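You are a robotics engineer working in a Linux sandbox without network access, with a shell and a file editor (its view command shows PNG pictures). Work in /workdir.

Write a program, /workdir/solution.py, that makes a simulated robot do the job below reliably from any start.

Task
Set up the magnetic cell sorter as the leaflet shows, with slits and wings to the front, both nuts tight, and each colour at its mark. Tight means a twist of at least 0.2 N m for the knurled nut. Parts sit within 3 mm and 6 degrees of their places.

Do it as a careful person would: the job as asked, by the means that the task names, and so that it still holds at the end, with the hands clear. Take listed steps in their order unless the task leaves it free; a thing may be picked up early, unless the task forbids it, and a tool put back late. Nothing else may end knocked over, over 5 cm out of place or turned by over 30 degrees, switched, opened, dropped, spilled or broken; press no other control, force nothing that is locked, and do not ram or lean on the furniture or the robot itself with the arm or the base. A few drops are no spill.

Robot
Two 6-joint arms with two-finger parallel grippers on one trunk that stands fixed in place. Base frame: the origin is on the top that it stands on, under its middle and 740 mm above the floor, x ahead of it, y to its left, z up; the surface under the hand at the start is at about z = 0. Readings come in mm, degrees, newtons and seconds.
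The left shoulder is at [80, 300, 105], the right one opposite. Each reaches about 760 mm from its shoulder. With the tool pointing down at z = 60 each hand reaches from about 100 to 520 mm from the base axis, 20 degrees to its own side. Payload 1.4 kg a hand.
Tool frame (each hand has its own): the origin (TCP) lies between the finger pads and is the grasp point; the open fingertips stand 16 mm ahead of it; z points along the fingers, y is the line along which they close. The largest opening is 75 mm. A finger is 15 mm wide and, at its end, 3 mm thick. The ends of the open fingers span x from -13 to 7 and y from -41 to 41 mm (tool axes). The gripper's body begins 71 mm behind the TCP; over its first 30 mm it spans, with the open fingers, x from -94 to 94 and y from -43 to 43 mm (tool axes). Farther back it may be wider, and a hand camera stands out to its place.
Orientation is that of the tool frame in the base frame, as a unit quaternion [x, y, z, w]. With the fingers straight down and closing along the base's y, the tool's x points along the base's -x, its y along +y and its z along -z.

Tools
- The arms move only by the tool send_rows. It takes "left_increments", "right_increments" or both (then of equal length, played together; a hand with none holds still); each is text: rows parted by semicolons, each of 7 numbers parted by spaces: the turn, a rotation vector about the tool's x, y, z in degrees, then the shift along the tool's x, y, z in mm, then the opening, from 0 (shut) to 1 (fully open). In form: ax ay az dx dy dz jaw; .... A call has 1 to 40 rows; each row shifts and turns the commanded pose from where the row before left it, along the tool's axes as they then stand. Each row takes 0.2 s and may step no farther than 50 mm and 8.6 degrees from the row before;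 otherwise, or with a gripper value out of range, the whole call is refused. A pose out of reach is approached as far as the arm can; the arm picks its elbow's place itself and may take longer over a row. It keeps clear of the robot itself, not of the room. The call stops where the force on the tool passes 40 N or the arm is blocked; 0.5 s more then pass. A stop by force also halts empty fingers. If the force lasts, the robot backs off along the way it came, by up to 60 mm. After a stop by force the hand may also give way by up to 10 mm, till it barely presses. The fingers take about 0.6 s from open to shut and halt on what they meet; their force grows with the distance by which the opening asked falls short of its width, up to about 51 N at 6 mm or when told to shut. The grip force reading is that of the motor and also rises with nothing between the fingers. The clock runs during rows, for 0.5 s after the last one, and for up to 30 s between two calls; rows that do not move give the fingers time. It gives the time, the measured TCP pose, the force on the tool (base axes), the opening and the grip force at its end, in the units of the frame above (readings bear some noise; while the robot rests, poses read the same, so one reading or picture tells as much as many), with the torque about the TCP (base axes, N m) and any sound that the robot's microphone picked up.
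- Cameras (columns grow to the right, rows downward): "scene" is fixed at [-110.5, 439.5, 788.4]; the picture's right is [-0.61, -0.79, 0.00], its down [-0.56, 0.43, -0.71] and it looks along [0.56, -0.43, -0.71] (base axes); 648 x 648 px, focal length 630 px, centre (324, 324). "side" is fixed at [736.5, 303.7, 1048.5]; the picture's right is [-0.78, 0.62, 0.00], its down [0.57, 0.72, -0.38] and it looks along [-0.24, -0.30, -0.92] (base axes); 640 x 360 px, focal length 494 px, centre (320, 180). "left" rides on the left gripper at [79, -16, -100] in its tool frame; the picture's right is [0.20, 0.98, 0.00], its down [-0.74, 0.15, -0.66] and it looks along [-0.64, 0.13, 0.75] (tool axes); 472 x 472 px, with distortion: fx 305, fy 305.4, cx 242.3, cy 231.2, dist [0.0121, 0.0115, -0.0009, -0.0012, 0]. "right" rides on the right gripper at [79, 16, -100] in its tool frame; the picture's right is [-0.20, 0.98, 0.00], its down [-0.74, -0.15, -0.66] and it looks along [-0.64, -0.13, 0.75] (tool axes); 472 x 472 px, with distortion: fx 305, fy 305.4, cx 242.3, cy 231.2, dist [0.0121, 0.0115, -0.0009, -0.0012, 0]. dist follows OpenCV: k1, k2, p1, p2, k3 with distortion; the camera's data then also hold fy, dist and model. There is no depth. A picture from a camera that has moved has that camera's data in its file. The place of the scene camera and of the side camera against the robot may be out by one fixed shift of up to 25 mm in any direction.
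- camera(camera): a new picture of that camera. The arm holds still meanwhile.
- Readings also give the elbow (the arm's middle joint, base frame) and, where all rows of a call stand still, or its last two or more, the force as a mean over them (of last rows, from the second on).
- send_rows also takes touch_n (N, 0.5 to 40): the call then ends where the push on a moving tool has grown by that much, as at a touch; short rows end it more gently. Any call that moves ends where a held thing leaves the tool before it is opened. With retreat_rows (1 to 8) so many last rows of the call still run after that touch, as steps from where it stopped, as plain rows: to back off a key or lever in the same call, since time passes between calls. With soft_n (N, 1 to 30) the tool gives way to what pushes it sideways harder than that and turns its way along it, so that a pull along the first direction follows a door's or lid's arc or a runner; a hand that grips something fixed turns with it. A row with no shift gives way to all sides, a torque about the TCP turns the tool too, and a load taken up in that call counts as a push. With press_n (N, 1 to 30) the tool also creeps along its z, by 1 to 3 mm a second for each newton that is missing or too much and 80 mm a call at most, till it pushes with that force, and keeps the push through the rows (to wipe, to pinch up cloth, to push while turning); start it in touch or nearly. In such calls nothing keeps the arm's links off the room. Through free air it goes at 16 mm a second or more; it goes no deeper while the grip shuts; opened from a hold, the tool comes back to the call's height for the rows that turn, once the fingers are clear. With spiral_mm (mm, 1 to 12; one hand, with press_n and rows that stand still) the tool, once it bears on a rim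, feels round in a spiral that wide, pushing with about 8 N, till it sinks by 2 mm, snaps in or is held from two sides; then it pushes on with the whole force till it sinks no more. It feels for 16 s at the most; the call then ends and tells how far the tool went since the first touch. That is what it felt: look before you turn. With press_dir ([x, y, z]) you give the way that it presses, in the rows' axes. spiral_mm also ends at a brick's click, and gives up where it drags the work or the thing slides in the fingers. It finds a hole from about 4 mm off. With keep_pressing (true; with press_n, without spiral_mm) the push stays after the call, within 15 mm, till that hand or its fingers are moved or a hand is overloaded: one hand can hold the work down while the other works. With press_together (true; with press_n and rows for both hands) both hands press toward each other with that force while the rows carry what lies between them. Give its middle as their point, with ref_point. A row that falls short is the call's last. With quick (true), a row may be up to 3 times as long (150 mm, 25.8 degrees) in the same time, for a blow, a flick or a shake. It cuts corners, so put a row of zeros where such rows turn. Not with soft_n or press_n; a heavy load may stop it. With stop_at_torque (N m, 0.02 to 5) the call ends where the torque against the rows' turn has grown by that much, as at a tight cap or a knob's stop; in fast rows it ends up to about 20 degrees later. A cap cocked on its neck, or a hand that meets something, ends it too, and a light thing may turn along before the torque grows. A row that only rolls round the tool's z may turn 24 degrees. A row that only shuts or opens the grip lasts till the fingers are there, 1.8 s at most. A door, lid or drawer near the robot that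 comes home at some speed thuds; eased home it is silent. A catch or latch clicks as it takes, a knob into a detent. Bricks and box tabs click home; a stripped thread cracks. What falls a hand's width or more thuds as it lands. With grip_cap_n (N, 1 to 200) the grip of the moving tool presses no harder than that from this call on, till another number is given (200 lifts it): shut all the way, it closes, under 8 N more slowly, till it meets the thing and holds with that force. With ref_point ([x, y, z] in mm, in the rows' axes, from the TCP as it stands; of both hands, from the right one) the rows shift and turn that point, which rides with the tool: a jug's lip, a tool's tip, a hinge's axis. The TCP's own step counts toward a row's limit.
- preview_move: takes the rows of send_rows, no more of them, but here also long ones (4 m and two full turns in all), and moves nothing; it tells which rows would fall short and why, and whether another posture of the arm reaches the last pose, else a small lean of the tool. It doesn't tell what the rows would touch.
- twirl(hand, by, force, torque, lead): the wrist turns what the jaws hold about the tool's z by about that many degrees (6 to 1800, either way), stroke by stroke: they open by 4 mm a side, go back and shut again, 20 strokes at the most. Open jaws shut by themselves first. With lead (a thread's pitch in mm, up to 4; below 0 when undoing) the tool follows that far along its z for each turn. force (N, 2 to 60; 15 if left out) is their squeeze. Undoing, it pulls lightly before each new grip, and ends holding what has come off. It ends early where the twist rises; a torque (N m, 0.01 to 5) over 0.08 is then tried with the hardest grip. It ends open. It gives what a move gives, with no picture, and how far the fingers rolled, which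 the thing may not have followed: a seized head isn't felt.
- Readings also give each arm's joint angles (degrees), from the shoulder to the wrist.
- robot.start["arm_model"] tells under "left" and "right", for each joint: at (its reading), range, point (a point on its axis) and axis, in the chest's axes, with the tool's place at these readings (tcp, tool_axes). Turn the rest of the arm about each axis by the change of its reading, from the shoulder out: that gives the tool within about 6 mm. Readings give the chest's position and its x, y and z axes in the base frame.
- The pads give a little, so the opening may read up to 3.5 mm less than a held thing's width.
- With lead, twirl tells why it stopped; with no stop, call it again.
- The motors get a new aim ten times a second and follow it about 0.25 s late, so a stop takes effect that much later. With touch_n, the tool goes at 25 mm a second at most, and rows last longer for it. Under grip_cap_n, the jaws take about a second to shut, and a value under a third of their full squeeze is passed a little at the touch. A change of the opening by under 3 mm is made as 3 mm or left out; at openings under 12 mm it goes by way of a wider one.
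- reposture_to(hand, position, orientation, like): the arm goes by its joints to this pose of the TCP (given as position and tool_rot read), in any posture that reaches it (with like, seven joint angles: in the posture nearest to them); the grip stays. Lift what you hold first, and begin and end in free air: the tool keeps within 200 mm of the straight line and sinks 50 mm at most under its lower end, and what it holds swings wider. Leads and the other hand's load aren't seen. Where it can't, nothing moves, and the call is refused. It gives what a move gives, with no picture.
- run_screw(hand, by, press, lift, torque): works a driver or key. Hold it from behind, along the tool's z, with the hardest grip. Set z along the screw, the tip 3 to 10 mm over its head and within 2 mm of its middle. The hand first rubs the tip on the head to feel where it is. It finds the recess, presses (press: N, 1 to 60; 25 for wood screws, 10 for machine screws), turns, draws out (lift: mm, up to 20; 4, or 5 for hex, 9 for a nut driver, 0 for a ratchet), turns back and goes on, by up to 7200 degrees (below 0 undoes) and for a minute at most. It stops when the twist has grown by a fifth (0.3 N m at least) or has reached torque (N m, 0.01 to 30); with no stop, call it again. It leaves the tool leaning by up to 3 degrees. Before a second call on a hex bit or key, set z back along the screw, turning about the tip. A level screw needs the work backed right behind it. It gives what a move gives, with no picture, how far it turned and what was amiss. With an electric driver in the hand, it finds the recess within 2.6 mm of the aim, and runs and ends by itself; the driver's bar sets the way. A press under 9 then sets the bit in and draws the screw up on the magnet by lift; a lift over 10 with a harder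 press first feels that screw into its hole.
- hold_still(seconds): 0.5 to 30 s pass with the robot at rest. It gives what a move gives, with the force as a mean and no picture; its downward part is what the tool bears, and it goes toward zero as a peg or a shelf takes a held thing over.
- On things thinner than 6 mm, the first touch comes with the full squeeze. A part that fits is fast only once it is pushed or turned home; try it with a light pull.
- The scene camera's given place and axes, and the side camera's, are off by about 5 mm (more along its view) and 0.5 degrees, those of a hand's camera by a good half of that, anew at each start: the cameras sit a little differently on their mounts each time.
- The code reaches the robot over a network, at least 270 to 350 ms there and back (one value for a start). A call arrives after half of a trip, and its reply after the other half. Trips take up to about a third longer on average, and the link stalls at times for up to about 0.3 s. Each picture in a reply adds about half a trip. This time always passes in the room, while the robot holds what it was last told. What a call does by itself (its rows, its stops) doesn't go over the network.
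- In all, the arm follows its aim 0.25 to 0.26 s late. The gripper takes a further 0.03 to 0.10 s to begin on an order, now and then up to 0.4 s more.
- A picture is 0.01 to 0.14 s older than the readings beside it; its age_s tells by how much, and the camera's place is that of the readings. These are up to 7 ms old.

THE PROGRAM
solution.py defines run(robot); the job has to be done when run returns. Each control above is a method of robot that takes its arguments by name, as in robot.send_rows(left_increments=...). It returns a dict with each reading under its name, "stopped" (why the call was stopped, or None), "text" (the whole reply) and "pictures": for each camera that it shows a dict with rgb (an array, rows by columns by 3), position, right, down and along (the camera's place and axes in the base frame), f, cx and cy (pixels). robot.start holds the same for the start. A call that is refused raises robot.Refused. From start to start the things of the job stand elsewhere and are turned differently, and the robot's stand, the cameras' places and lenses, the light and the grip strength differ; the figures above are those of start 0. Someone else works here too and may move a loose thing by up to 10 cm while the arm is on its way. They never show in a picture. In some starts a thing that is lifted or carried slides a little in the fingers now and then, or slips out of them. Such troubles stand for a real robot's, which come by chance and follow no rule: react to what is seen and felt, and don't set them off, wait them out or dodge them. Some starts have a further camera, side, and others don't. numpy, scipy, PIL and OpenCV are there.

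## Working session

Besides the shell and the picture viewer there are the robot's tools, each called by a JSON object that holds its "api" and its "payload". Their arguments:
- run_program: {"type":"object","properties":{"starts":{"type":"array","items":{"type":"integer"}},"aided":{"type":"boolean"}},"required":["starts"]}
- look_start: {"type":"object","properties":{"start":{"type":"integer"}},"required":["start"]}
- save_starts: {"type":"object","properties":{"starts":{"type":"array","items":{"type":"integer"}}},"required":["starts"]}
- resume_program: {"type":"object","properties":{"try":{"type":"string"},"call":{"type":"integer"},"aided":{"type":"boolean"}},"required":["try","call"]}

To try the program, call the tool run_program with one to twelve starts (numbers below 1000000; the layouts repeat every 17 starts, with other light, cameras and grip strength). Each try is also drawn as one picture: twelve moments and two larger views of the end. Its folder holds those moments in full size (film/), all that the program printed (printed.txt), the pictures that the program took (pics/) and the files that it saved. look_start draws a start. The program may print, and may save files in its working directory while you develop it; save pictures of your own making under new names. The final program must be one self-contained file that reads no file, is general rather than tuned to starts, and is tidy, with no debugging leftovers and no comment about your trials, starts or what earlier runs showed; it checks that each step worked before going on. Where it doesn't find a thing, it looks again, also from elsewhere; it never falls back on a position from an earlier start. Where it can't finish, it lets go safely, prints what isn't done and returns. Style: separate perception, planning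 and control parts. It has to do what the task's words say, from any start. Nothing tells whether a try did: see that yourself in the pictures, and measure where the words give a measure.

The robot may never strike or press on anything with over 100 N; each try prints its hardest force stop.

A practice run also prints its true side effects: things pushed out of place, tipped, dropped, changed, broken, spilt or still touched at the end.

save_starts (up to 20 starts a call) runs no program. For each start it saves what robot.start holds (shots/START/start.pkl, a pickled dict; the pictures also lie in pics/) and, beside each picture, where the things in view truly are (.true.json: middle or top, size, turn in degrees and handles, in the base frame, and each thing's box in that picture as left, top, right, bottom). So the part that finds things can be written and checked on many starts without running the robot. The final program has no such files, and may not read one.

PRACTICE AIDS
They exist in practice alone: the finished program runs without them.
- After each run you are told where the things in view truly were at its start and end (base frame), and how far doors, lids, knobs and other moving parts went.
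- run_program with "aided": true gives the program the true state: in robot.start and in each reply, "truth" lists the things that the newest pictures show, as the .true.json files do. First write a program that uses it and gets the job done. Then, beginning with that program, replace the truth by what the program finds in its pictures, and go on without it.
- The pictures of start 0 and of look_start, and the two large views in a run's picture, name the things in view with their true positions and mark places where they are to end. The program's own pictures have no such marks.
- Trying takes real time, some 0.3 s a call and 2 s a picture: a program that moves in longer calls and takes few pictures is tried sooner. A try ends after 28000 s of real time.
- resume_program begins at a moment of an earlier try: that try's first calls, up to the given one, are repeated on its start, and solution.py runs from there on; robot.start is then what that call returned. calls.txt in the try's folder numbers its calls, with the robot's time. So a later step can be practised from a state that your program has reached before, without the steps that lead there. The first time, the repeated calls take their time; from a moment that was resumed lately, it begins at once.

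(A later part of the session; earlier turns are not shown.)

```bash
cd /workdir && cat src/g_room.py src/h_grips.py src/m_drive.py
```

```text
# ------------------------------------------------------- planning: free room

@lru_cache(maxsize=None)
def hand_points(hand, width):
    """Points on the fingers, the rail and the camera's cube (tool frame), each with a radius that fills the gaps."""
    solids, fingers, rail = gripper_shape(width).solids, Shape(), Shape()
    for k in (0, 2):
        fingers.hull(solids[k][0])
    for k in (1, 3, 4):
        rail.hull(solids[k][0])
    side = 1.0 if hand == "right" else -1.0
    axes = unit([(-0.2 * side, 0.98, 0), (-0.74, -0.15 * side, -0.66), (-0.64, -0.13 * side, 0.75)])
    cube = np.mgrid[-1:2, -1:2, -1:2].reshape(3, -1).T @ (11.5 * axes) + (86, 17.5 * side, -108)
    rod = np.linspace((-10, 2 * side, -133), (76, 16 * side, -110), 7)[:, None] + [(0, -6, 5), (0, 6, 5)]
    fine, coarse = fingers.skin(7.0), np.vstack([rail.skin(14.0), cube, rod.reshape(-1, 3)])
    return np.vstack([fine, coarse]), np.repeat([0.0, 5.0], [len(fine), len(coarse)])


class Room:
    """A map of how high things stand on the table, which tells how near a posture of an arm comes to them."""

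    CELL, CORNER, CELLS = 2.0, np.array([-200.0, -800.0]), (620, 720)
    LEVELS = np.array([2.0, 4.0, 8.0, 14.0, 22.0, 34.0, 46.0, 58.0, 70.0])
    FAR, APART = 22.0, 20.0

    def __init__(self, world, without=()):
        self.world = world
        self.height = np.full(self.CELLS, -100.0, np.float32)
        self.things = [t for t in world.known() if t not in without and not t.held]
        for thing in self.things:
            self.paint(thing.shape, thing.pose())
        self.paint(trunk_shape(), np.eye(4))
        self.fence = ConvexHull(world.ground[:, :2]).equations
        maps, grown = [self.height], 0.0
        for level in self.LEVELS:
            n = int(round((level - grown) / self.CELL))
            y, x = np.ogrid[-n:n + 1, -n:n + 1]
            maps.append(cv2.dilate(maps[-1], (x * x + y * y <= n * n + 0.6 * n).astype(np.uint8)))
            grown = level
        self.maps = np.stack(maps, -1)

    def cell(self, P):
        at = ((P[..., :2] - self.CORNER) / self.CELL + 0.5).astype(int)
        return at[..., 0].clip(0, self.CELLS[0] - 1), at[..., 1].clip(0, self.CELLS[1] - 1)

    def paint(self, shape, T):
        for corners, planes in shape.solids:
            P, normals = apply(T, corners), planes[:, :3] @ T[:3, :3].T
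            (i0, j0), (i1, j1) = self.cell(P.min(0)), self.cell(P.max(0))
            xy = np.stack(np.mgrid[i0:i1 + 1, j0:j1 + 1], -1) * self.CELL + self.CORNER
            rest = 0.5 - (xy @ normals[:, :2].T + planes[:, 3] - normals @ T[:3, 3])
            up = normals[:, 2] >= 0
            z = rest / np.where(up, normals[:, 2] + 1e-6, normals[:, 2] - 1e-6)
            top, bottom = z[..., up].min(-1), np.where(up, P[:, 2].min(), z).max(-1)
            part = self.height[i0:i1 + 1, j0:j1 + 1]
            np.maximum(part, np.where(top >= bottom, top, -100.0), out=part)

    def gaps(self, P, radii=0.0, levels=slice(0, 7)):
        """The least gap between each list of spheres and the things."""
        above = P[..., 2:] - self.maps[self.cell(P)][..., levels]
        return (np.minimum(above, np.append(0.0, self.LEVELS)[levels]).max(-1) - radii).min(-1)

    def clearance(self, hand, q, width, cargo=None, floor=0.0, alone=False):
        """The least gap, FAR at most, between the arm in each posture and anything else.

        `cargo` are points of a held thing in the tool frame; `floor` is added to gaps to the bare table;
        with `alone` the other arm is taken to make way.
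        """
        arm, other = self.world.arms[hand], self.world.arms[HANDS[hand == "left"]]
        radii = arm.kin.RADII
        balls, T = arm.kin.spheres(q)
        balls, (points, girth) = apply(arm.foot, balls), hand_points(hand, int(width))
        if cargo is not None:
            points, girth = np.vstack([points, cargo]), np.append(girth, np.full(len(cargo), 2.0))
        points = carry(arm.foot @ T, points)
        limb = balls[..., arm.kin.LIMB, :]
        gap = np.minimum(self.gaps(points, girth), self.gaps(limb, radii[arm.kin.LIMB], slice(5, None)))
        gap = np.minimum(gap, np.minimum(points[..., 2].min(-1) + floor, (limb[..., 2] - radii[arm.kin.LIMB]).min(-1)))
        beyond = (balls[..., :2] @ self.fence[:, :2].T + self.fence[:, 2]).max(-1) + radii
        gap = np.minimum(gap, self.FAR - beyond.max(-1))
        theirs = apply(other.foot, other.kin.spheres(other.true_joints())[0])[:2 if alone else None]
        gap = np.minimum(gap, self.between(balls, radii, theirs, radii[:len(theirs)]) - self.APART)
        own, front = balls[..., arm.kin.STATIC, :], arm.kin.WRIST_ON
        gap = np.minimum(gap, self.between(balls[..., front, :], radii[front], own, radii[arm.kin.STATIC]))
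        if cargo is not None:
            some = points[..., -len(cargo)::len(cargo) // 25 + 1, :]
            gap = np.minimum(gap, self.between(some, np.zeros(1), theirs, radii[:len(theirs)]) - self.APART)
            gap = np.minimum(gap, self.between(some, np.zeros(1), own, radii[arm.kin.STATIC]))
        return np.minimum(gap, self.FAR)

    @staticmethod
    def between(A, a, B, b):
        apart = np.linalg.norm(A[..., :, None, :] - B[..., None, :, :], axis=-1)
        return (apart - a[:, None] - b).min((-1, -2))


class Router:
    """Finds a way for an arm through free room, as corners of a path in joint angles."""

    LEVER = np.array([7.0, 7.0, 6.0, 4.0, 3.5, 2.5])

    def __init__(self, room, hand, width, cargo=None):
        self.room, self.hand, self.width, self.cargo = room, hand, width, cargo
        self.arm, self.rng = room.world.arms[hand], np.random.default_rng(0)

    def gap(self, q):
        return self.room.clearance(self.hand, q, self.width, self.cargo)

    def length(self, a, b):
        return np.linalg.norm((np.asarray(b) - a) * self.LEVER, axis=-1)

    def free(self, a, b):
        """Whether a straight piece keeps the wanted gap, less near the two ends of the whole way."""
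        for step in (45.0, 9.0):
            q = np.linspace(a, b, int(self.length(a, b) / step) + 2)
            least = np.min([gap - 3.0 + 0.12 * self.length(end, q) for end, gap in self.ends], 0)
            if (self.gap(q) < np.minimum(least, self.wanted)).any():
                return False
        return True

    def raised(self, q):
        """Postures with the hand higher or drawn back from where it is at q."""
        return [q + step for step in ((0, -8, 0, 0, 0, 0), (0, -16, 4, 0, 0, 0), (0, -16, 22, 0, 0, 0), (0, -30, 25, 0, 0, 0),
                                      (0, -10, 10, -15, 0, 0), (0, -28, 0, 0, 0, 0), (0, -50, 50, 10, 0, 0),
                                      (0, 5, -25, 10, 0, 0), (0, 0, -15, 0, 0, 0))]

    def find(self, start, goal):
        """The corners after the start, or None."""
        self.ends = [(q, self.gap(q)) for q in (start, goal)]
        for self.wanted in (18.0, 11.0, 5.0):
            way = self.search(start, goal)
            if way is not None:
                return way
        return None

    def search(self, start, goal):
        if self.free(start, goal):
            return [goal]
        nodes = [start, goal] + self.raised(start) + self.raised(goal) + self.raised((start + goal) / 2)
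        blocked = {(0, 1)}
        for _ in range(3):
            nodes = np.array(nodes)
            usable = (self.arm.kin.room(nodes) > 3) & (self.gap(nodes) > 3)
            cost = self.length(nodes[:, None], nodes[None]) + 60.0
            cost[2:][~usable[2:]] = cost[:, 2:][:, ~usable[2:]] = np.inf
            checked = set()
            for _ in range(150):
                for i, j in blocked:
                    cost[i, j] = cost[j, i] = np.inf
                before = dijkstra(np.where(np.isfinite(cost), cost, 0), indices=1, return_predecessors=True)[1]
                if before[0] < 0:
                    break
                way = [0]
                while way[-1] != 1:
                    way.append(before[way[-1]])
                for edge in zip(way, way[1:]):
                    if edge not in checked and not self.free(*nodes[list(edge)]):
                        blocked.add(edge)
                        break
                    checked.add(edge)
                else:
                    return list(nodes[way[1:]])
            share = self.rng.uniform(-0.1, 1.1, (25, 1))
            more = start + share * (goal - start) + self.rng.normal((0, -15, 0, 0, 0, 0), (18, 18, 22, 22, 20, 30), (25, 6))
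            nodes = list(nodes) + list(more)
        return None


# ------------------------------------------------------------ planning: grips

class Handling(NamedTuple):
    """How a kind of part is held: thickness, squeeze (N), mass (kg), and heights of grip points on its axis."""
    width: float
    force: float
    mass: float
    heights: tuple


HANDLING = {
    "rack": Handling(38.0, 200.0, 0.05, (24.0, 31.0)),
    "bar": Handling(36.0, 200.0, 0.28, (16.0,)),
    "nut": Handling(24.0, 200.0, 0.05, (8.0,)),
    "tube": Handling(12.0, 20.0, 0.0, (58.0,)),
    "column": Handling(16.0, 20.0, 0.0, (68.0,)),
    "strainer": Handling(22.0, 14.0, 0.0, (19.0,)),
}
FINGER_END = np.array([(5.8, 0, 15.3), (-7.5, 0, 15.3)])
TILTS = np.array([-42, -36, -28, -20, -10, 0, 8, 15, 20, 25, 30, 35, 40, 44, 47.0])


def symmetries(thing):
    """Turns of a part about its upright axis that leave it as it is."""
    return pose(axis_rot(2, np.arange(0, 360, {"rack": 180, "bar": 360, "column": 360}.get(thing.kind, 15))))


def backed(T, distance):
    """Tool poses drawn back from a grip, upward and along the fingers."""
    return shifted(T, distance * unit(UP - T[..., :3, 2]))


class Grips(NamedTuple):
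    """Ways to hold a part: tool poses in its frame, each with a cost."""
    poses: np.ndarray
    cost: np.ndarray

    def cheapest(self, extra, count):
        cost = self.cost + extra
        keep = np.argsort(cost)[:min(count, np.isfinite(cost).sum())]
        return Grips(self.poses[keep], cost[keep]), keep


def grips_for(thing, T):
    """The grips with level jaws for a part that rests at a pose."""
    handling = HANDLING[thing.kind]
    if thing.small:
        axis, points = T[:3, 2], [(0, 0, h) for h in handling.heights]
    else:
        axis, reach = T[:3, 0], thing.shape.corners[:, 0].max() - 12
        points = [(x, 0, h) for x in (0, -20, 20, -40, 40, -53, 53, -reach, reach) for h in handling.heights]
    if abs(axis[2]) > 0.7:
        headings = yaw_of(T) + (np.arange(0, 360, 15) if thing.kind == "column" else np.zeros(1))
    else:
        headings = np.degrees(np.arctan2(axis[1], axis[0])) + np.array([0.0, 180.0])
    point, heading, tilt = (a.ravel() for a in np.meshgrid(np.arange(len(points)), headings, TILTS))
    local, R = np.array(points, float)[point], tool_rot(heading, tilt)
    tools = pose(R, apply(T, local) - 5.0 * R[:, :, 2])
    lowest = carry(tools, FINGER_END)[..., 2].min(1)
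    tools = shifted(tools, -R[:, :, 2] * (np.maximum(2.5 - lowest, 0) / -R[:, 2, 2])[:, None])
    cost = ((tilt - 15.0) / 40.0) ** 2 + (local[:, 0] / 25.0) ** 2 * (2 * handling.mass + 0.05)
    return Grips(inv(T) @ tools, cost + 0.05 * np.abs(local[:, 2] - handling.heights[0]))


class Move(NamedTuple):
    """One pick and put: the hand, the tool's pose in the part's frame, and where the part goes."""
    cost: float
    hand: str
    grip: np.ndarray
    goal: np.ndarray
    final: bool


class Planner:
    """Chooses hand and grip to take a part to a goal, by way of the table if one grip does not do."""

    HOVER, LIFT, DETOUR = 55.0, 30.0, 3.0

    def __init__(self, world, thing):
        self.world, self.thing = world, thing
        self.room, self.without = Room(world), Room(world, [thing])
        self.handling, self.turns = HANDLING[thing.kind], symmetries(thing)

    def rate(self, hand, T, grips, rise, taking, thorough=True):
        """For each grip, the least cost over the part's symmetries at a pose T, and which symmetry gives it."""
        arm = self.world.arms[hand]
        tools = (T[..., None, :, :] @ self.turns)[..., None, :, :, :] @ grips.poses[:, None]
        between = [backed(tools, self.HOVER) if taking else shifted(tools, (0, 0, rise / 2))] if thorough else []
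        q, room = arm.kin.inverse(inv(arm.foot) @ np.stack([tools, *between, shifted(tools, (0, 0, rise))]))
        room = room.min(0) - 20.0 * np.abs(tools[..., 2, 1]) - 14.0 * self.handling.mass
        cost = 4.0 / np.maximum(room - 2.0, 1e-3) + ((q[0, ..., 4] - 90) / 60) ** 2 + (q[0, ..., 5] / 130) ** 2
        fit = (room > 3.5) & (np.abs(tools[..., 2, 1]) < 0.2)
        cost[~fit] = np.inf
        if thorough and fit.any():
            room, spare = (self.room, 20) if taking else (self.without, 9)
            gap = room.clearance(hand, q[:, fit], self.handling.width + spare, floor=6.0, alone=True).min(0)
            cost[fit] += np.where(gap > 1.9, 8.0 / np.maximum(gap, 1.0), np.inf)
        return cost.min(-1), cost.argmin(-1)

    def takes(self, hand, T, lift):
        """The grips that can take the part from T, the costs of taking included."""
        grips = grips_for(self.thing, T)
        cost, turn = self.rate(hand, T, grips, lift, True)
        grips, keep = grips.cheapest(cost, len(cost))
        return grips, self.turns[turn[keep]]

    def direct(self, takes, goal, rise, final):
        moves = []
        for hand, (grips, turns) in takes.items():
            if len(turns):
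                put, turn = self.rate(hand, goal, grips, rise, False)
                cost = grips.cost + (2.0 if final else 1.0) * put
                k = cost.argmin()
                moves.append(Move(cost[k], hand, turns[k] @ grips.poses[k], goal @ self.turns[turn[k]] @ inv(turns[k]), final))
        return min((m for m in moves if np.isfinite(m.cost)), key=lambda m: m.cost, default=None)

    def postures(self):
        """How the part can rest on the table, each with the turns that make a difference."""
        kind, found = self.thing.kind, []
        if kind not in ("tube", "column"):
            found.append((np.eye(4), np.arange(0, {"bar": 360, "rack": 180}.get(kind, 1), 20)))
        if self.thing.small and kind != "column" and self.thing.pose()[2, 2] < 0.7:
            lying = pose(axis_rot(1, 90), (-self.thing.shape.ball()[0][2], 0, self.handling.width / 2))
            found.append((lying, np.arange(0, 360, 30)))
        return found

    def free_places(self, posture, yaws):
        """Poses of the part on the bare table, well clear of everything else."""
        spots = np.mgrid[80:620:40, -620:420:40, 0:1].reshape(3, -1).T
        places = (pose(axis_rot(2, yaws)[:, None], spots) @ posture).reshape(-1, 4, 4)
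        points = carry(places, self.thing.shape.skin(20.0)) * (1, 1, 0)
        edge = ConvexHull(self.world.table[:, :2]).equations
        on_table = (points[..., :2] @ edge[:, :2].T + edge[:, 2]).max((1, 2)) < 0
        return places[on_table & (self.without.gaps(points) > 21.0)]

    def detour(self, takes, goal, rise):
        """The best first move of two, and the cost of both."""
        options = []
        for posture, yaws in self.postures():
            places, grips = self.free_places(posture, yaws), grips_for(self.thing, posture)
            first = second = np.full(len(places), np.inf)
            for hand in HANDS:
                some = Grips(takes[hand][0].poses[:40], takes[hand][0].cost[:40])
                if len(some.cost):
                    first = np.minimum(first, (self.rate(hand, places, some, self.LIFT, False, False)[0] + some.cost).min(-1))
                some = grips.cheapest(2.0 * self.rate(hand, goal, grips, rise, False)[0], 20)[0]
                if len(some.cost):
                    second = np.minimum(second, (self.rate(hand, places, some, self.LIFT, True, False)[0] + some.cost).min(-1))
            crowded = -0.02 * self.without.gaps(carry(places, self.thing.shape.corners) * (1, 1, 0), levels=slice(None))
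            options += [(cost, T) for cost, T in zip(first + second + crowded, places) if np.isfinite(cost)]
        best = (np.inf, None)
        for tried, (_, place) in enumerate(sorted(options, key=lambda option: option[0])[:30]):
            if tried >= 5 and best[1] is not None:
                break
            move = self.direct(takes, place, self.LIFT, False)
            rest = move and self.direct({hand: self.takes(hand, place, self.LIFT) for hand in HANDS}, goal, rise, True)
            if rest and move.cost + rest.cost < best[0]:
                best = (move.cost + rest.cost, move)
        return best

    def best(self, lift, goal, rise):
        """The next move toward the goal, or None; `lift` and `rise` are the straight ways up at its two ends."""
        takes = {hand: self.takes(hand, self.thing.pose(), lift) for hand in HANDS}
        move = self.direct(takes, goal, rise, True)
        if move is None or move.cost > 11.0:
            cost, first = self.detour(takes, goal, rise)
            if first is not None and (move is None or cost + self.DETOUR < move.cost + 3.0):
                return first
        return move


# ------------------------------------------------------------------ control

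class Trouble(Exception):
    """A step did not go as planned."""


class Driver:
    """Moves the arms to true poses, against their friction, and keeps the world model in step."""

    BAND = np.array([0.25, 0.65, 0.55, 0.52, 0.48, 0.4])
    JERK = np.array([0.12, 0.17, 0.24, 0.18, 0.18, 0.18])
    STIFFNESS = np.radians([80.0, 80.0, 80.0, 5.0, 5.0, 5.0])
    SUBSETS = (np.arange(1, 64)[:, None] >> np.arange(6) & 1).astype(bool)
    FAST, SLOW, CREEP = 42.0, 12.0, 4.0

    def __init__(self, robot, world):
        self.robot, self.world, self.reply = robot, world, robot.start
        self.aim = {hand: read_pose(robot.start, hand) for hand in HANDS}
        self.lost = {hand: False for hand in HANDS}
        self.opening = {hand: robot.start[hand + "_gripper_width"] for hand in HANDS}
        self.sag = {hand: np.zeros(6) for hand in HANDS}
        self.force = {hand: (np.zeros(3), np.zeros(3)) for hand in HANDS}

    def lead(self, hand, q):
        """How far the aim must lead the joints for the hand to exert its force at its point of the tool."""
        force, point = self.force[hand]
        at, along, T = self.world.arms[hand].kin.axes(q)
        return self.sag[hand] + np.cross(along, apply(T, point) - at) @ force / 1000.0 / self.STIFFNESS

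    def lag(self, hand):
        """How far the joints stand from where the aim should have brought them."""
        arm = self.world.arms[hand]
        return arm.kin.inverse(self.aim[hand])[0] - arm.q - self.lead(hand, arm.q)

    def joints(self, hand, T):
        """The true joint angles for a true pose of the tool."""
        arm = self.world.arms[hand]
        return arm.kin.inverse(inv(arm.foot) @ T)[0]

    def note(self, reply, hand=None, path=()):
        self.reply = reply
        for name, arm in self.world.arms.items():
            q = arm.kin.inverse(read_pose(reply, name))[0]
            arm.moved(q, arm.side_after((list(path[:-2]) if name == hand else []) + [q]))
            arm.width = reply[name + "_gripper_width"]

    def picture(self, camera):
        return self.world.view(camera, self.robot.camera(camera=camera)["pictures"][camera])

    def send(self, hand, aims, path=(), **options):
        """Send commanded poses as rows; gives None, or why the call ended early."""
        rows, before = [], self.aim[hand]
        for aim in aims:
            step = untwist(inv(before) @ aim)
            parts = int(max(np.linalg.norm(step[:3]) / 49.0, np.linalg.norm(step[3:]) / 8.5)) + 1
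            for k in range(parts):
                to = blend(before, aim, 1.0 / (parts - k))
                step, before = untwist(inv(before) @ to), to
                rows.append(" ".join("%.3f" % v for v in (*step[3:], *step[:3], min(self.opening[hand] / 75.0, 1.0))))
        for first in range(0, len(rows), 40):
            reply = self.robot.send_rows(**{hand + "_increments": ";".join(rows[first:first + 40])}, **options)
            why = reply["stopped"] or ("out of reach" if "out of reach" in reply["text"] else None)
            if why:
                self.note(reply)
                self.aim[hand], self.lost[hand] = read_pose(reply, hand), True
                return why
        self.note(reply, hand, path)
        self.aim[hand] = before
        return None

    def resync(self, hand):
        """Make the commanded pose known again, with the hand in free air."""
        T = read_pose(self.reply, hand)
        self.note(self.robot.reposture_to(hand=hand, position=T[:3, 3].tolist(),
                                          orientation=Rot.from_matrix(T[:3, :3]).as_quat().tolist()))
        self.aim[hand], self.lost[hand] = T, False

    def follow(self, hand, corners, pace=FAST, **options):
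        """Go through true joint angles, easing in and out; `pace` is the longest row in mm."""
        arm = self.world.arms[hand]
        corners = np.vstack([arm.true_joints(), corners])
        fine = np.vstack([np.linspace(a, b, 12, endpoint=False) for a, b in zip(corners, corners[1:])] + [corners[-1]])
        T = arm.kin.forward(fine)
        turns = np.degrees(np.linalg.norm(np.diff(T[:, :3, :3], axis=0), axis=(1, 2))) / np.sqrt(2)
        run = np.append(0, np.cumsum(np.maximum(np.linalg.norm(np.diff(T[:, :3, 3], axis=0), axis=1), 5.5 * turns) + 1e-6))
        count = int(run[-1] / pace + 2.4)
        speed = np.minimum(1.0, 0.3 + 0.35 * np.minimum(np.arange(count), np.arange(count)[::-1]))
        marks = run[-1] * np.cumsum(speed) / speed.sum()
        path = [arm.reading_for(q) for q in np.stack([np.interp(marks, run, column) for column in fine.T], 1)]
        aims, side, before = [], np.zeros(6), arm.q
        for q in path:
            side, before = np.clip(side + (q - before) / 0.2, -1, 1), q
            aims.append(q + self.BAND * side + self.lead(hand, q))
        aims.insert(0, arm.q + 0.7 * self.BAND * np.clip((path[0] - arm.q) / 0.2, -1, 1) + self.lead(hand, arm.q))
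        why = self.send(hand, arm.kin.forward(np.array(aims)), path, **options)
        self.short = path[-1] - arm.q
        return why

    def line(self, hand, poses, pace=SLOW, **options):
        """Go along straight lines through true poses of the tool."""
        poses = [self.world.arms[hand].pose()] + list(poses)
        steps = [blend(A, B, s) for A, B in zip(poses, poses[1:])
                 for s in np.linspace(0, 1, 2 + int(np.abs(untwist(inv(A) @ B) * (1, 1, 1, 4, 4, 4)).max() / 10))[1:]]
        return self.follow(hand, self.joints(hand, np.array(steps)), pace, **options)

    def learn_sag(self, hand):
        """After a move through free air, what is left of the way shows a steady pull on the joints."""
        self.sag[hand] += 0.3 * np.clip(self.short, -1.0, 1.0) + self.short - np.clip(self.short, -0.8, 0.8)

    def miss(self, hand, T, point=(0.0, 0.0, 0.0)):
        """The shift of a point of the tool and the turn, in base axes, that remain to reach a pose."""
        now = self.world.arms[hand].pose()
        return np.concatenate([apply(T, point) - apply(now, point), rotvec(T[:3, :3] @ now[:3, :3].T)])

    def settle(self, hand, T, point=(0.0, 0.0, 0.0), across=1.0, height=1.5, turn=1.2, tries=6):
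        """Nudge as few joints as will do until a point of the tool is within these bounds of its place."""
        arm, scale = self.world.arms[hand], 1.0 / np.array([across, across, height, turn, turn, turn])
        urge = np.zeros(6)
        for attempt in range(tries + 1):
            miss = self.miss(hand, T, point) * scale
            if max(np.hypot(*miss[:2]), abs(miss[2]), np.linalg.norm(miss[3:])) < 1:
                return True
            if attempt == tries:
                return False
            at, along, now = arm.kin.axes(arm.true_joints())
            J = np.vstack([np.radians(np.cross(along, apply(now, point) - at)).T, along.T]) * scale[:, None]
            best = (np.inf, None)
            for chosen in self.SUBSETS:
                step = np.zeros(6)
                step[chosen] = np.linalg.solve(J[:, chosen].T @ J[:, chosen] + 0.05 * np.eye(chosen.sum()), J[:, chosen].T @ miss)
                cost = ((miss - J @ step) ** 2).sum() + ((J * self.JERK)[:, chosen] ** 2).sum()
                best = min(best, (cost, step), key=lambda r: r[0])
            way, before = np.sign(best[1]), arm.q
            step = best[1] - arm.terms[3] * (way - arm.side) * np.abs(way)
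            urge = np.where(urge * way > 0, urge, 0.0)
            if self.send(hand, [arm.kin.forward(before + step + way * self.BAND + urge + self.lead(hand, before))]):
                return False
            urge += np.where(np.abs(arm.q - before) < 0.07, 0.14 * way, -urge)
            self.sag[hand] += 0.2 * np.clip(before + step - arm.q, -2, 2) * (np.abs(arm.q - before) >= 0.07)

    def relax(self, hand):
        """Take the aim back to where the hand is, so that it presses on nothing."""
        arm = self.world.arms[hand]
        return self.send(hand, [arm.kin.forward(arm.q + self.lead(hand, arm.q))])

    def jaws(self, hand, opening, force=None):
        """Open or shut the fingers; gives their opening afterwards."""
        self.opening[hand] = opening
        options = {} if force is None else {"grip_cap_n": force}
        self.send(hand, [self.aim[hand]], **options)
        return self.world.arms[hand].width
```

{"api": "resume_program", "payload": {"try": "012_start13", "call": 141}}

```text
start 13: the program ran to its end; ended at 365 s after 54 calls; force stops 0; side effects: none; picture: runs/013_start13/film.png
truly, at the start (base frame, mm): sorter stand middle [359.0, -177.0, 77.0], turned -7.0 degrees; collecting rack middle [102.0, -144.0, 18.0], turned -22.0 degrees; magnet bar middle [163.0, 85.0, 15.0], turned -150.0 degrees; collecting tube middle [201.0, -493.0, 42.0], turned -68.0 degrees; separation column middle [296.0, -354.0, 52.0], turned -96.0 degrees; cell strainer middle [415.0, -322.0, 14.0], turned -68.0 degrees; collecting tube middle [168.0, -411.0, 42.0], turned -68.0 degrees; separation column middle [291.0, -397.0, 52.0], turned -96.0 degrees; cell strainer middle [80.0, -584.0, 14.0], turned 86.0 degrees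; collecting tube middle [217.0, -534.0, 42.0], turned -68.0 degrees; separation column middle [287.0, -441.0, 52.0], turned -96.0 degrees; cell strainer middle [519.0, -317.0, 14.0], turned 61.0 degrees; collecting tube middle [184.0, -452.0, 42.0], turned -68.0 degrees; separation column middle [282.0, -485.0, 52.0], turned -96.0 degrees; cell strainer middle [457.0, -472.0, 14.0], turned 73.0 degrees; knurled nut middle [360.0, 65.0, 8.0], turned -89.0 degrees
truly, at the end (base frame, mm): sorter stand middle [359.0, -177.0, 77.0], turned -6.0 degrees; collecting rack middle [359.0, -178.0, 31.0], turned 174.0 degrees; magnet bar middle [359.0, -176.0, 127.0], turned -7.0 degrees; collecting tube middle [300.0, -171.0, 56.0], turned -23.0 degrees; separation column middle [296.0, -354.0, 52.0], turned -96.0 degrees; cell strainer middle [415.0, -322.0, 14.0], turned -68.0 degrees; collecting tube middle [339.0, -176.0, 56.0], turned 23.0 degrees; separation column middle [291.0, -397.0, 52.0], turned -96.0 degrees; cell strainer middle [80.0, -584.0, 14.0], turned 86.0 degrees; collecting tube middle [378.0, -180.0, 56.0], turned -68.0 degrees; separation column middle [287.0, -441.0, 52.0], turned -96.0 degrees; cell strainer middle [519.0, -317.0, 14.0], turned 61.0 degrees; collecting tube middle [418.0, -185.0, 56.0], turned -7.0 degrees; separation column middle [282.0, -485.0, 52.0], turned -96.0 degrees; cell strainer middle [457.0, -472.0, 14.0], turned 73.0 degrees; knurled nut middle [360.0, 65.0, 8.0], turned -89.0 degrees
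bar left cost 4.4 q [ 61.  -3. 131.  52.  97.  91.] [ 74.  20. 105.  48.  86. -25.]
 seen True
 miss [ 0.19 -0.21 -0.91 -0.31 -0.2   0.16]
 shut t287 [158.03  87.42  21.78] F [-1.4, 1.4, -0.6] M [-0.11, -0.11, 0.04] w 36.0 54.2
 grip shift [0.   0.23 0.  ] [-0.23  0.    0.19]
 up t290 [157.38  90.79  56.49] F [-0.4, -0.5, -9.0] M [-0.07, 0.01, 0.0] w 36.0 54.2
 short [ 0.06 -0.58 -0.46  0.12  0.02  0.02]
 seen True [ 0.69 -0.3   0.87  0.16  0.2  -0.08]
 short [-0.01 -0.7  -0.83  0.14  0.13  0.02] [-0.15 -0.15 -0.48  0.04  0.12 -0.18]
 laid [-1.09  1.4   0.04  0.13 -0.02 -0.21]
 after True [-209.1   129.35    2.1    -0.3    -1.92   86.56]
bar right cost 4.6 q [ 69.  -3. 132.  27.  84. -10.] [ 26.  -0. 105.  56. 101.  30.]
 seen False
refound [161.83 -24.42   0.  ]
bar right cost 4.7 q [ 68.  -7. 138.  20.  83. -10.] [ 28.  -4. 109.  51. 106.  31.]
 seen True
 miss [ 0.25  0.75  0.23  0.15 -0.11 -0.22]
 shut t336 [162.14 -27.57  21.22] F [-0.4, 0.5, -0.7] M [0.13, 0.05, 0.0] w 36.0 54.2
 grip shift [ 0.   -0.59  0.  ] [ 0.06 -0.   -0.22]
 up t339 [160.84 -31.88  51.76] F [-0.2, 0.6, -8.2] M [0.06, -0.02, -0.02] w 36.0 54.0
 short [ 0.11 -0.96 -0.71  0.35  0.04  0.19]
 seen True [ 0.09  0.19  0.17 -0.44 -0.17 -0.08]
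 hover {'stand': True, 'bar': True, 'yellow strainer': True, 'leaflet': True} [ 0.03  0.   -0.02 -0.03  0.01  0.01]
[ 0.02 -0.34 -0.51 -0.07 -0.03  0.24] [ 0.45 -0.69  1.89 -0.1  -0.05 -0.  ]
saved barhover t 346.1
  try True [-0.08  0.45  0.9 ] -> [0.5  0.57 1.38] [5.0, 2.0, -2.1]
  end [ 0.14  0.4  -3.09 -0.06  0.14  0.05] [2.5, 1.7, 0.5] [0.02, 0.51, 0.02]
 after True [ -3.13  -0.24 111.97  -0.63   0.38  -0.04]
saved bar t 364.5
```

```bash
cd /workdir && ls runs/013_start13 && tail -5 runs/013_start13/calls.txt && cat src/f_find.py
```

```text
bar.pkl
bar.png
bar2.png
barhover.pkl
calls.txt
film
film.png
pics
printed.txt
solution.py
191 359.7 s send_rows
192 360.8 s send_rows
193 362.2 s send_rows
194 364.5 s send_rows
195 364.9 s camera


# ------------------------------------------------ perception: finding things

def resting(shift, turn):
    """The doubt about a thing that lies flat on its support."""
    return (shift, shift, 0.1, 0.05, 0.05, turn)


class Finder:
    """Finds things anywhere on the table, from views whose cameras are roughly known."""

    REGION = np.array([[-120.0, -760.0], [1000.0, 560.0]])
    MIDDLE = {"tube": 55.5, "strainer": 18.0, "nut": 8.0}
    TUBE_FOOT, COLUMN_FOOT = 4.0, 5.0
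    PRINTS = {"red": ((135, 209), (0, 116), (-134, 27), (1, 218), (-133, 118), (134, 115), (0, 34)),
              "purple": ((135, 48), (-133, 151), (1, 61))}

    def __init__(self, world):
        self.world = world

    @staticmethod
    def on_level(view, uv, z):
        """Where the rays of pixels meet a level plane; far away for those that do not."""
        d = view.picture.rays(uv) @ view.T[:3, :3].T
        return view.T[:3, 3] + d * (z - view.T[2, 3]) / np.minimum(d[..., 2:], -1e-3)

    def patches(self, view, colour, z, least, most):
        """Middles of the patches of a colour that would measure least to most mm across at a height."""
        found = []
        for blob in view.picture.blobs(colour, 0.25, 5):
            uv = (blob.min(0) + blob.max(0)) / 2
            p = self.on_level(view, uv, z)
            size = np.ptp(blob, axis=0).max() * apply(inv(view.T), p)[2] / view.picture.f[0]
            if least < size < most and self.inside(p):
                found.append(p)
        return found

    def inside(self, p):
        return bool((p[:2] > self.REGION[0]).all() and (p[:2] < self.REGION[1]).all())

    # -- large things, each from one view

    def beam_guesses(self, view, thing):
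        colour, length, top = ("red", 158.0, RACK_TOP) if thing.kind == "rack" else ("purple", 224.0, BAR_TOP)
        for blob in view.picture.blobs(colour, 0.25, 80):
            points = self.on_level(view, blob[::len(blob) // 1500 + 1], 0.7 * top)[:, :2]
            (x, y), (a, b), yaw = cv2.minAreaRect(points.astype(np.float32))
            a, b, yaw = (a, b, yaw) if a > b else (b, a, yaw + 90)
            if 0.5 * length < a < 1.2 * length + 50 and 22 < b < 110 and self.inside(np.array([x, y])):
                for along in (0,) if a > length - 8 else (-(length - a) / 2, (length - a) / 2):
                    for turn in (0, 180) if thing.kind == "bar" else (0,):
                        yield flat_pose(x, y, yaw) @ flat_pose(along, 0, turn), thing.shape

    def stand_guesses(self, view):
        """The four marks lie in a row; they also tell the order of the colours."""
        marks = [(c, p) for c in COLOURS for p in self.patches(view, c, BASE_TOP, 9, 36)]
        for first, a in marks:
            for last, b in marks:
                if first != last and abs(np.linalg.norm(b - a) - 3 * PITCH) < 18:
                    between = [[c for c, p in marks if np.linalg.norm(p - a - (b - a) * k / 3) < 8] for k in (1, 2)]
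                    if all(between) and len({first, last, between[0][0], between[1][0]}) == 4:
                        row = flat_pose(*(a + b)[:2] / 2, np.degrees(np.arctan2(*(b - a)[1::-1])))
                        yield row @ pose(p=(0, 40.8, 0)), stand_shape((first, between[0][0], between[1][0], last))

    def large(self, view, thing, screens):
        """The best match for the stand, the rack or the bar anywhere in a view, or None."""
        best, own = None, thing.shape
        for guess, thing.shape in list(self.stand_guesses(view) if thing.kind == "stand" else self.beam_guesses(view, thing)):
            fit = self.world.fit(view, thing, screens, guess, resting(5, 3))
            if fit.quality > 0.62 and fit.count > 30 and (best is None or fit.score() > best.score()):
                best = fit
        thing.shape = own
        return best

    # -- other things, from several views

    def judge(self, thing, guess, sigma, views, most=6):
        """Refine a guessed pose over the nearest views; gives the mean quality, the pose and the fits."""
        turn = adjoint(pose(guess[:3, :3].T))
        S, fits = turn @ np.diag(np.square(sigma, dtype=float)) @ turn.T, []
        middle = apply(guess, thing.shape.ball()[0])
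        for view in sorted(views, key=lambda v: np.linalg.norm(v.T[:3, 3] - middle) / v.picture.f[0]):
            A = inv(view.T) @ guess
            if len(fits) < most and view.picture.sees(apply(A, thing.shape.ball()[0]), -40):
                fit = Fit(view.picture, thing.shape, A, S + np.diag([0.5] * 3 + [0] * 3),
                          self.world.shown(view, thing, view.screens))
                if fit.share > 0.45:
                    fits.append(fit)
                    if fit.quality > 0.5:
                        guess = view.T @ fit.A
                        S = S @ np.linalg.inv(np.eye(6) + 0.3 * fit.likelihood()[0] @ S)
        return (sum(f.quality for f in fits) / (len(fits) + 0.3)), guess, fits

    def spots(self, views, colour, z, size):
        """Places at a height where the views agree on a small patch of a colour, best first."""
        seen = [[p for p in self.patches(v, colour, z, 0.35 * size, 1.7 * size)
                 if self.world.clear(v.picture, v.screens, apply(inv(v.T), p[None]))[0]] for v in views]
        ranked = []
        for p in [p for some in seen for p in some]:
            near = [min(some, key=lambda s: np.linalg.norm(s - p)) if some else None for some in seen]
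            agree = [q is not None and np.linalg.norm(q - p) < 9 for q in near]
            against = sum(self.world.clear(v.picture, v.screens, apply(inv(v.T), p[None]))[0]
                          for v, yes in zip(views, agree) if not yes)
            ranked.append((sum(agree) - 0.5 * against, np.mean([q for q, yes in zip(near, agree) if yes], 0)))
        best = []
        for score, p in sorted(ranked, key=lambda r: -r[0]):
            if score > 0 and all(np.linalg.norm(p - q) > 14 for q in best):
                best.append(p)
        return best

    def postures(self, thing, views, foot=0.0, lying=True):
        """(quality, pose) for the places where a small coloured thing may stand or lie, best first."""
        colour, middle = thing.colour or "brass", self.MIDDLE[thing.kind]
        radius = thing.shape.drums[0][4]
        found = []
        for p in self.spots(views, colour, foot + middle, 27)[:5]:
            quality, T, _ = self.judge(thing, pose(p=(p[0], p[1], foot)), resting(3, 0.1), views)
            found.append((quality, T))
        if lying:
            for p in self.spots(views, colour, radius, 27)[:5]:
                tries = [flat_pose(p[0], p[1], yaw, radius) @ pose(axis_rot(1, 90)) @ pose(p=(0, 0, -middle))
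                         for yaw in range(0, 360, 30)]
                T = max((self.judge(thing, T, (3, 3, 0.2, 0.3, 0.3, 12), views, 2)[:2] for T in tries), key=lambda r: r[0])[1]
                quality, T, _ = self.judge(thing, T, (2, 2, 0.3, 1, 1, 6), views)
                found.append((quality - (0.15 if thing.kind == "nut" else 0.03), T))
        return sorted(found, key=lambda r: -r[0])

    def slab_guesses(self, thing, views, count=4):
        """Poses where the views, laid onto the height of a holder's top, show a light oblong of its size."""
        cell, (lo, hi) = 4.0, (thing.shape.corners.min(0), thing.shape.corners.max(0))
        grid = np.stack(np.meshgrid(*[np.arange(a, b, cell) for a, b in self.REGION.T], [hi[2]], indexing="ij"), -1)[:, :, 0]
        total, shown = np.zeros((2,) + grid.shape[:2], np.float32), np.full(grid.shape[:2], 1.0, np.float32)
        for view in views:
            X = apply(inv(view.T), grid)
            ok = self.world.clear(view.picture, view.screens, X[::3, ::3].reshape(-1, 3)).reshape(X[::3, ::3].shape[:2])
            ok = cv2.erode(np.kron(ok, np.ones((3, 3), np.uint8))[:len(X), :X.shape[1]], np.ones((5, 5)))
            light = cv2.GaussianBlur(view.picture.sample(view.picture.project(X).clip(-9, 9999)).min(-1), (0, 0), 0.7)
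            slope = np.array(np.gradient(light))
            total += ok * slope / (np.hypot(*slope) + 8.0)
            shown += ok
        slope, rim = total / shown, thing.shape.points[thing.shape.points[:, 11] > 0]
        found, half = [], int(hi[0] / cell) + 4
        for yaw in range(0, 180, 3):
            R = axis_rot(2, yaw)
            at = ((rim[:, :3] - (lo + hi) / 2) @ R.T / cell).round().astype(int) + half
            kernels = np.zeros((2, 2 * half + 1, 2 * half + 1), np.float32)
            for k in (0, 1):
                np.add.at(kernels[k], (at[:, 0], at[:, 1]), -(rim[:, 6:9] @ R.T)[:, k])
            score = sum(cv2.filter2D(slope[k], -1, kernels[k]) for k in (0, 1))
            for _ in range(3):
                i, j = np.unravel_index(score.argmax(), score.shape)
                found.append((score[i, j], flat_pose(*grid[i, j, :2], yaw)))
                score[max(i - 8, 0):i + 9, max(j - 8, 0):j + 9] = 0
        best = []
        for _, T in sorted(found, key=lambda r: -r[0]):
            if len(best) < count and all(np.linalg.norm(T[:3, 3] - B[:3, 3]) > 25 for B in best):
                best.append(T)
        return [T @ pose(p=-(lo + hi) / 2 * (1, 1, 0)) for T in best]

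    def leaflet_guesses(self, views, count=4):
        """Poses that lay the leaflet's red and purple drawings onto patches of these colours."""
        marks = {colour: np.array([on_leaflet(*at) for at in places]) for colour, places in self.PRINTS.items()}
        turns, guesses = axis_rot(2, np.arange(0, 360, 6)), []
        for colour, points in marks.items():
            for point in points[:3]:
                for p in self.spots(views, colour, point[2], 40)[:4]:
                    guesses.append(pose(turns, (p - turns @ point) * (1, 1, 0)))
        if not guesses:
            return []
        guesses, score = np.concatenate(guesses), 0
        for view in views:
            A = inv(view.T) @ guesses
            facing = inv(A)[:, 1, 3] < 0.58 * inv(A)[:, 2, 3] - 50
            for colour, points in marks.items():
                apart = cv2.distanceTransform((~view.picture.mask(colour, 0.2)).astype(np.uint8), cv2.DIST_L2, 3)
                X = carry(A, points)
                miss = view.picture.sample(view.picture.project(X).clip(-9, 9999), apart) * X[..., 2] / view.picture.f[0]
                score = score + (view.picture.sees(X) * facing[:, None] * (np.exp(-(miss / 12) ** 2) - 0.3)).sum(1)
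        return guesses[np.argsort(-score)[:count]]

    # -- the whole table

    def settle(self, views):
        for view in views:
            self.world.recall(view)
            view.screens = self.world.screens(view)

    def track_large(self, view):
        """Find or follow the stand, the bar and the rack, and with them correct the view's camera."""
        world, seen = self.world, False
        for thing in (world.stand, world.bar, world.rack):
            if world.observe(view, [thing]).get(thing):
                seen = True
                continue
            fit = self.large(view, thing, world.screens(view))
            if fit is None:
                continue
            if not thing.known:
                T = view.T @ fit.A
                thing.shape = fit.shape
                thing.put(None, flat_pose(*T[:2, 3], yaw_of(T)), resting(60, 20))
            if world.plausible(view, thing, fit):
                world.accept(view, thing, fit)
                seen = True
        return seen

    def find_small(self, things, views):
        """Give each of these tubes, strainers and nuts the best place that nothing else has taken."""
        offers = []
        for thing in things:
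            thing.local = None
        self.settle(views)
        for key in {(t.kind, t.colour) for t in things}:
            alike = [t for t in things if (t.kind, t.colour) == key]
            foot = self.TUBE_FOOT if key[0] == "tube" else 0.0
            offers += [(quality, T, alike) for quality, T in self.postures(alike[0], views, foot)]
        for quality, T, alike in sorted(offers, key=lambda offer: -offer[0]):
            thing = next((t for t in alike if not t.known), None)
            if thing is not None and quality > 0.5:
                middle = apply(T, (0, 0, self.MIDDLE[thing.kind]))
                if all(t.shape.distance(apply(inv(t.pose()), middle)) > 3 for t in self.world.known()
                       if t.small or thing.kind != "tube"):
                    thing.put(None, T, resting(2, 0.1) if T[2, 2] > 0.7 else (2, 2, 0.5, 2, 2, 5))

    def find_fixture(self, thing, guesses, views, sigma, least=0.6):
        rough = [self.judge(thing, T, sigma, views, 3)[:2] for T in guesses]
        fine = [self.judge(thing, T, resting(2, 1), views, 8) for _, T in sorted(rough, key=lambda r: -r[0])[:4]]
        quality, T, _ = max(fine, key=lambda r: r[0], default=(0, None, None))
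        if quality > least:
            thing.put(None, T, resting(2, 1))
            self.settle(views)

    def slot(self, index, foot):
        return pose(p=(slot_x(index, HOLDER_PITCH), 0, foot))

    def find_columns(self, views):
        """The columns stand off the middle of their holder, which tells its front."""
        holder, columns = self.world.column_holder, self.world.columns
        self.find_fixture(holder, self.slab_guesses(holder, views), views, resting(3, 2))
        if holder.known:
            ways = (holder.local, holder.local @ flat_pose(0, 2 * holder.shape.ball()[0][1], 180))
            merit = [sum(self.judge(columns[0], T @ self.slot(i, self.COLUMN_FOOT), resting(0.7, 0.1), views, 8)[0]
                         for i in range(4)) for T in ways]
            holder.put(None, ways[np.argmax(merit)], resting(2, 1))
            for i, column in enumerate(columns):
                column.put(holder, self.slot(i, self.COLUMN_FOOT), (0.3, 0.3, 0.1, 0.4, 0.4, 1.5))

    def find_tubes(self, views):
        """Find the holder, by its tubes if they show well, and tell which colour stands in which hole."""
        holder, tubes = self.world.tube_holder, self.world.tubes
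        at = np.array([p[:2] for t in tubes for p in self.spots(views, t.colour, self.TUBE_FOOT + self.MIDDLE["tube"], 27)[:1]])
        guesses = self.slab_guesses(holder, views)
        if len(at) == 4:
            along = np.linalg.svd(at - at.mean(0))[2][0]
            guesses.append(flat_pose(*at.mean(0), np.degrees(np.arctan2(along[1], along[0]))))
        best = (2.0, None, None)
        for guess in guesses:
            quality, T, _ = self.judge(holder, guess, resting(3, 2), views, 8)
            if quality > 0.3:
                merit = np.array([[self.colour_share(t, T @ self.slot(i, self.TUBE_FOOT), views) for i in range(4)] for t in tubes])
                rows, holes = linear_sum_assignment(-merit)
                best = max(best, (quality + merit[rows, holes].sum(), T, holes), key=lambda r: r[0])
        if best[1] is not None:
            holder.put(None, best[1], resting(2, 1))
            for tube, hole in zip(tubes, best[2]):
                tube.put(holder, self.slot(hole, self.TUBE_FOOT), (0.3, 0.3, 0.1, 0.7, 0.7, 0.1))

    def colour_share(self, thing, T, views):
        """In what share of the views that show it the middle of a thing has its colour."""
        hits = []
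        for view in views:
            X = apply(inv(view.T) @ T, [(0, 0, self.MIDDLE[thing.kind])])
            if self.world.clear(view.picture, view.screens, X, thing)[0]:
                x, y = view.picture.project(X)[0].round().astype(int)
                hits.append(view.picture.mask(thing.colour, 0.2)[y - 2:y + 3, x - 2:x + 3].any())
        return sum(hits) / (len(hits) + 0.3)

    def find_rest(self, views):
        world = self.world
        self.settle(views)
        if not world.leaflet.known:
            self.find_fixture(world.leaflet, self.leaflet_guesses(views), views, resting(7, 4), 0.45)
        if not world.column_holder.known:
            self.find_columns(views)
        if not world.tube_holder.known:
            self.find_tubes(views)
        if not world.spare_holder.known:
            self.settle(views)
            self.find_fixture(world.spare_holder, self.slab_guesses(world.spare_holder, views), views, resting(3, 2))
        self.find_small([t for t in world.tubes + world.strainers + world.nuts if not t.known], views)

    def build(self, views):
        """Work out the cameras' errors and the places of all things from the views of a survey."""
        world = self.world
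        for view in views:
            world.recall(view)
            world.sight_fingers(view)
        waiting = sorted(views, key=lambda v: v.name in HANDS)
        for _ in range(2):
            waiting = [view for view in waiting if not self.track_large(view)]
        self.find_rest(views)
        for camera in world.cameras.values():
            camera.forget()
        for thing in world.known():
            if thing.parent is None and thing.local[2, 2] > 0.7:
                thing.put(None, thing.local, resting(8, 3))
        for view in views:
            world.recall(view)
            world.sight_fingers(view)
        for things in ([world.stand, world.bar, world.rack, world.column_holder, world.tube_holder, world.spare_holder],
                       world.tubes + world.strainers + world.nuts):
            for view in views:
                world.observe(view, things)
        for thing in world.known():
            corners = apply(thing.pose(), thing.shape.corners)
            world.claim(corners, 5.0 if thing is world.leaflet else 90.0)
            world.table = np.vstack([world.table, corners])
```

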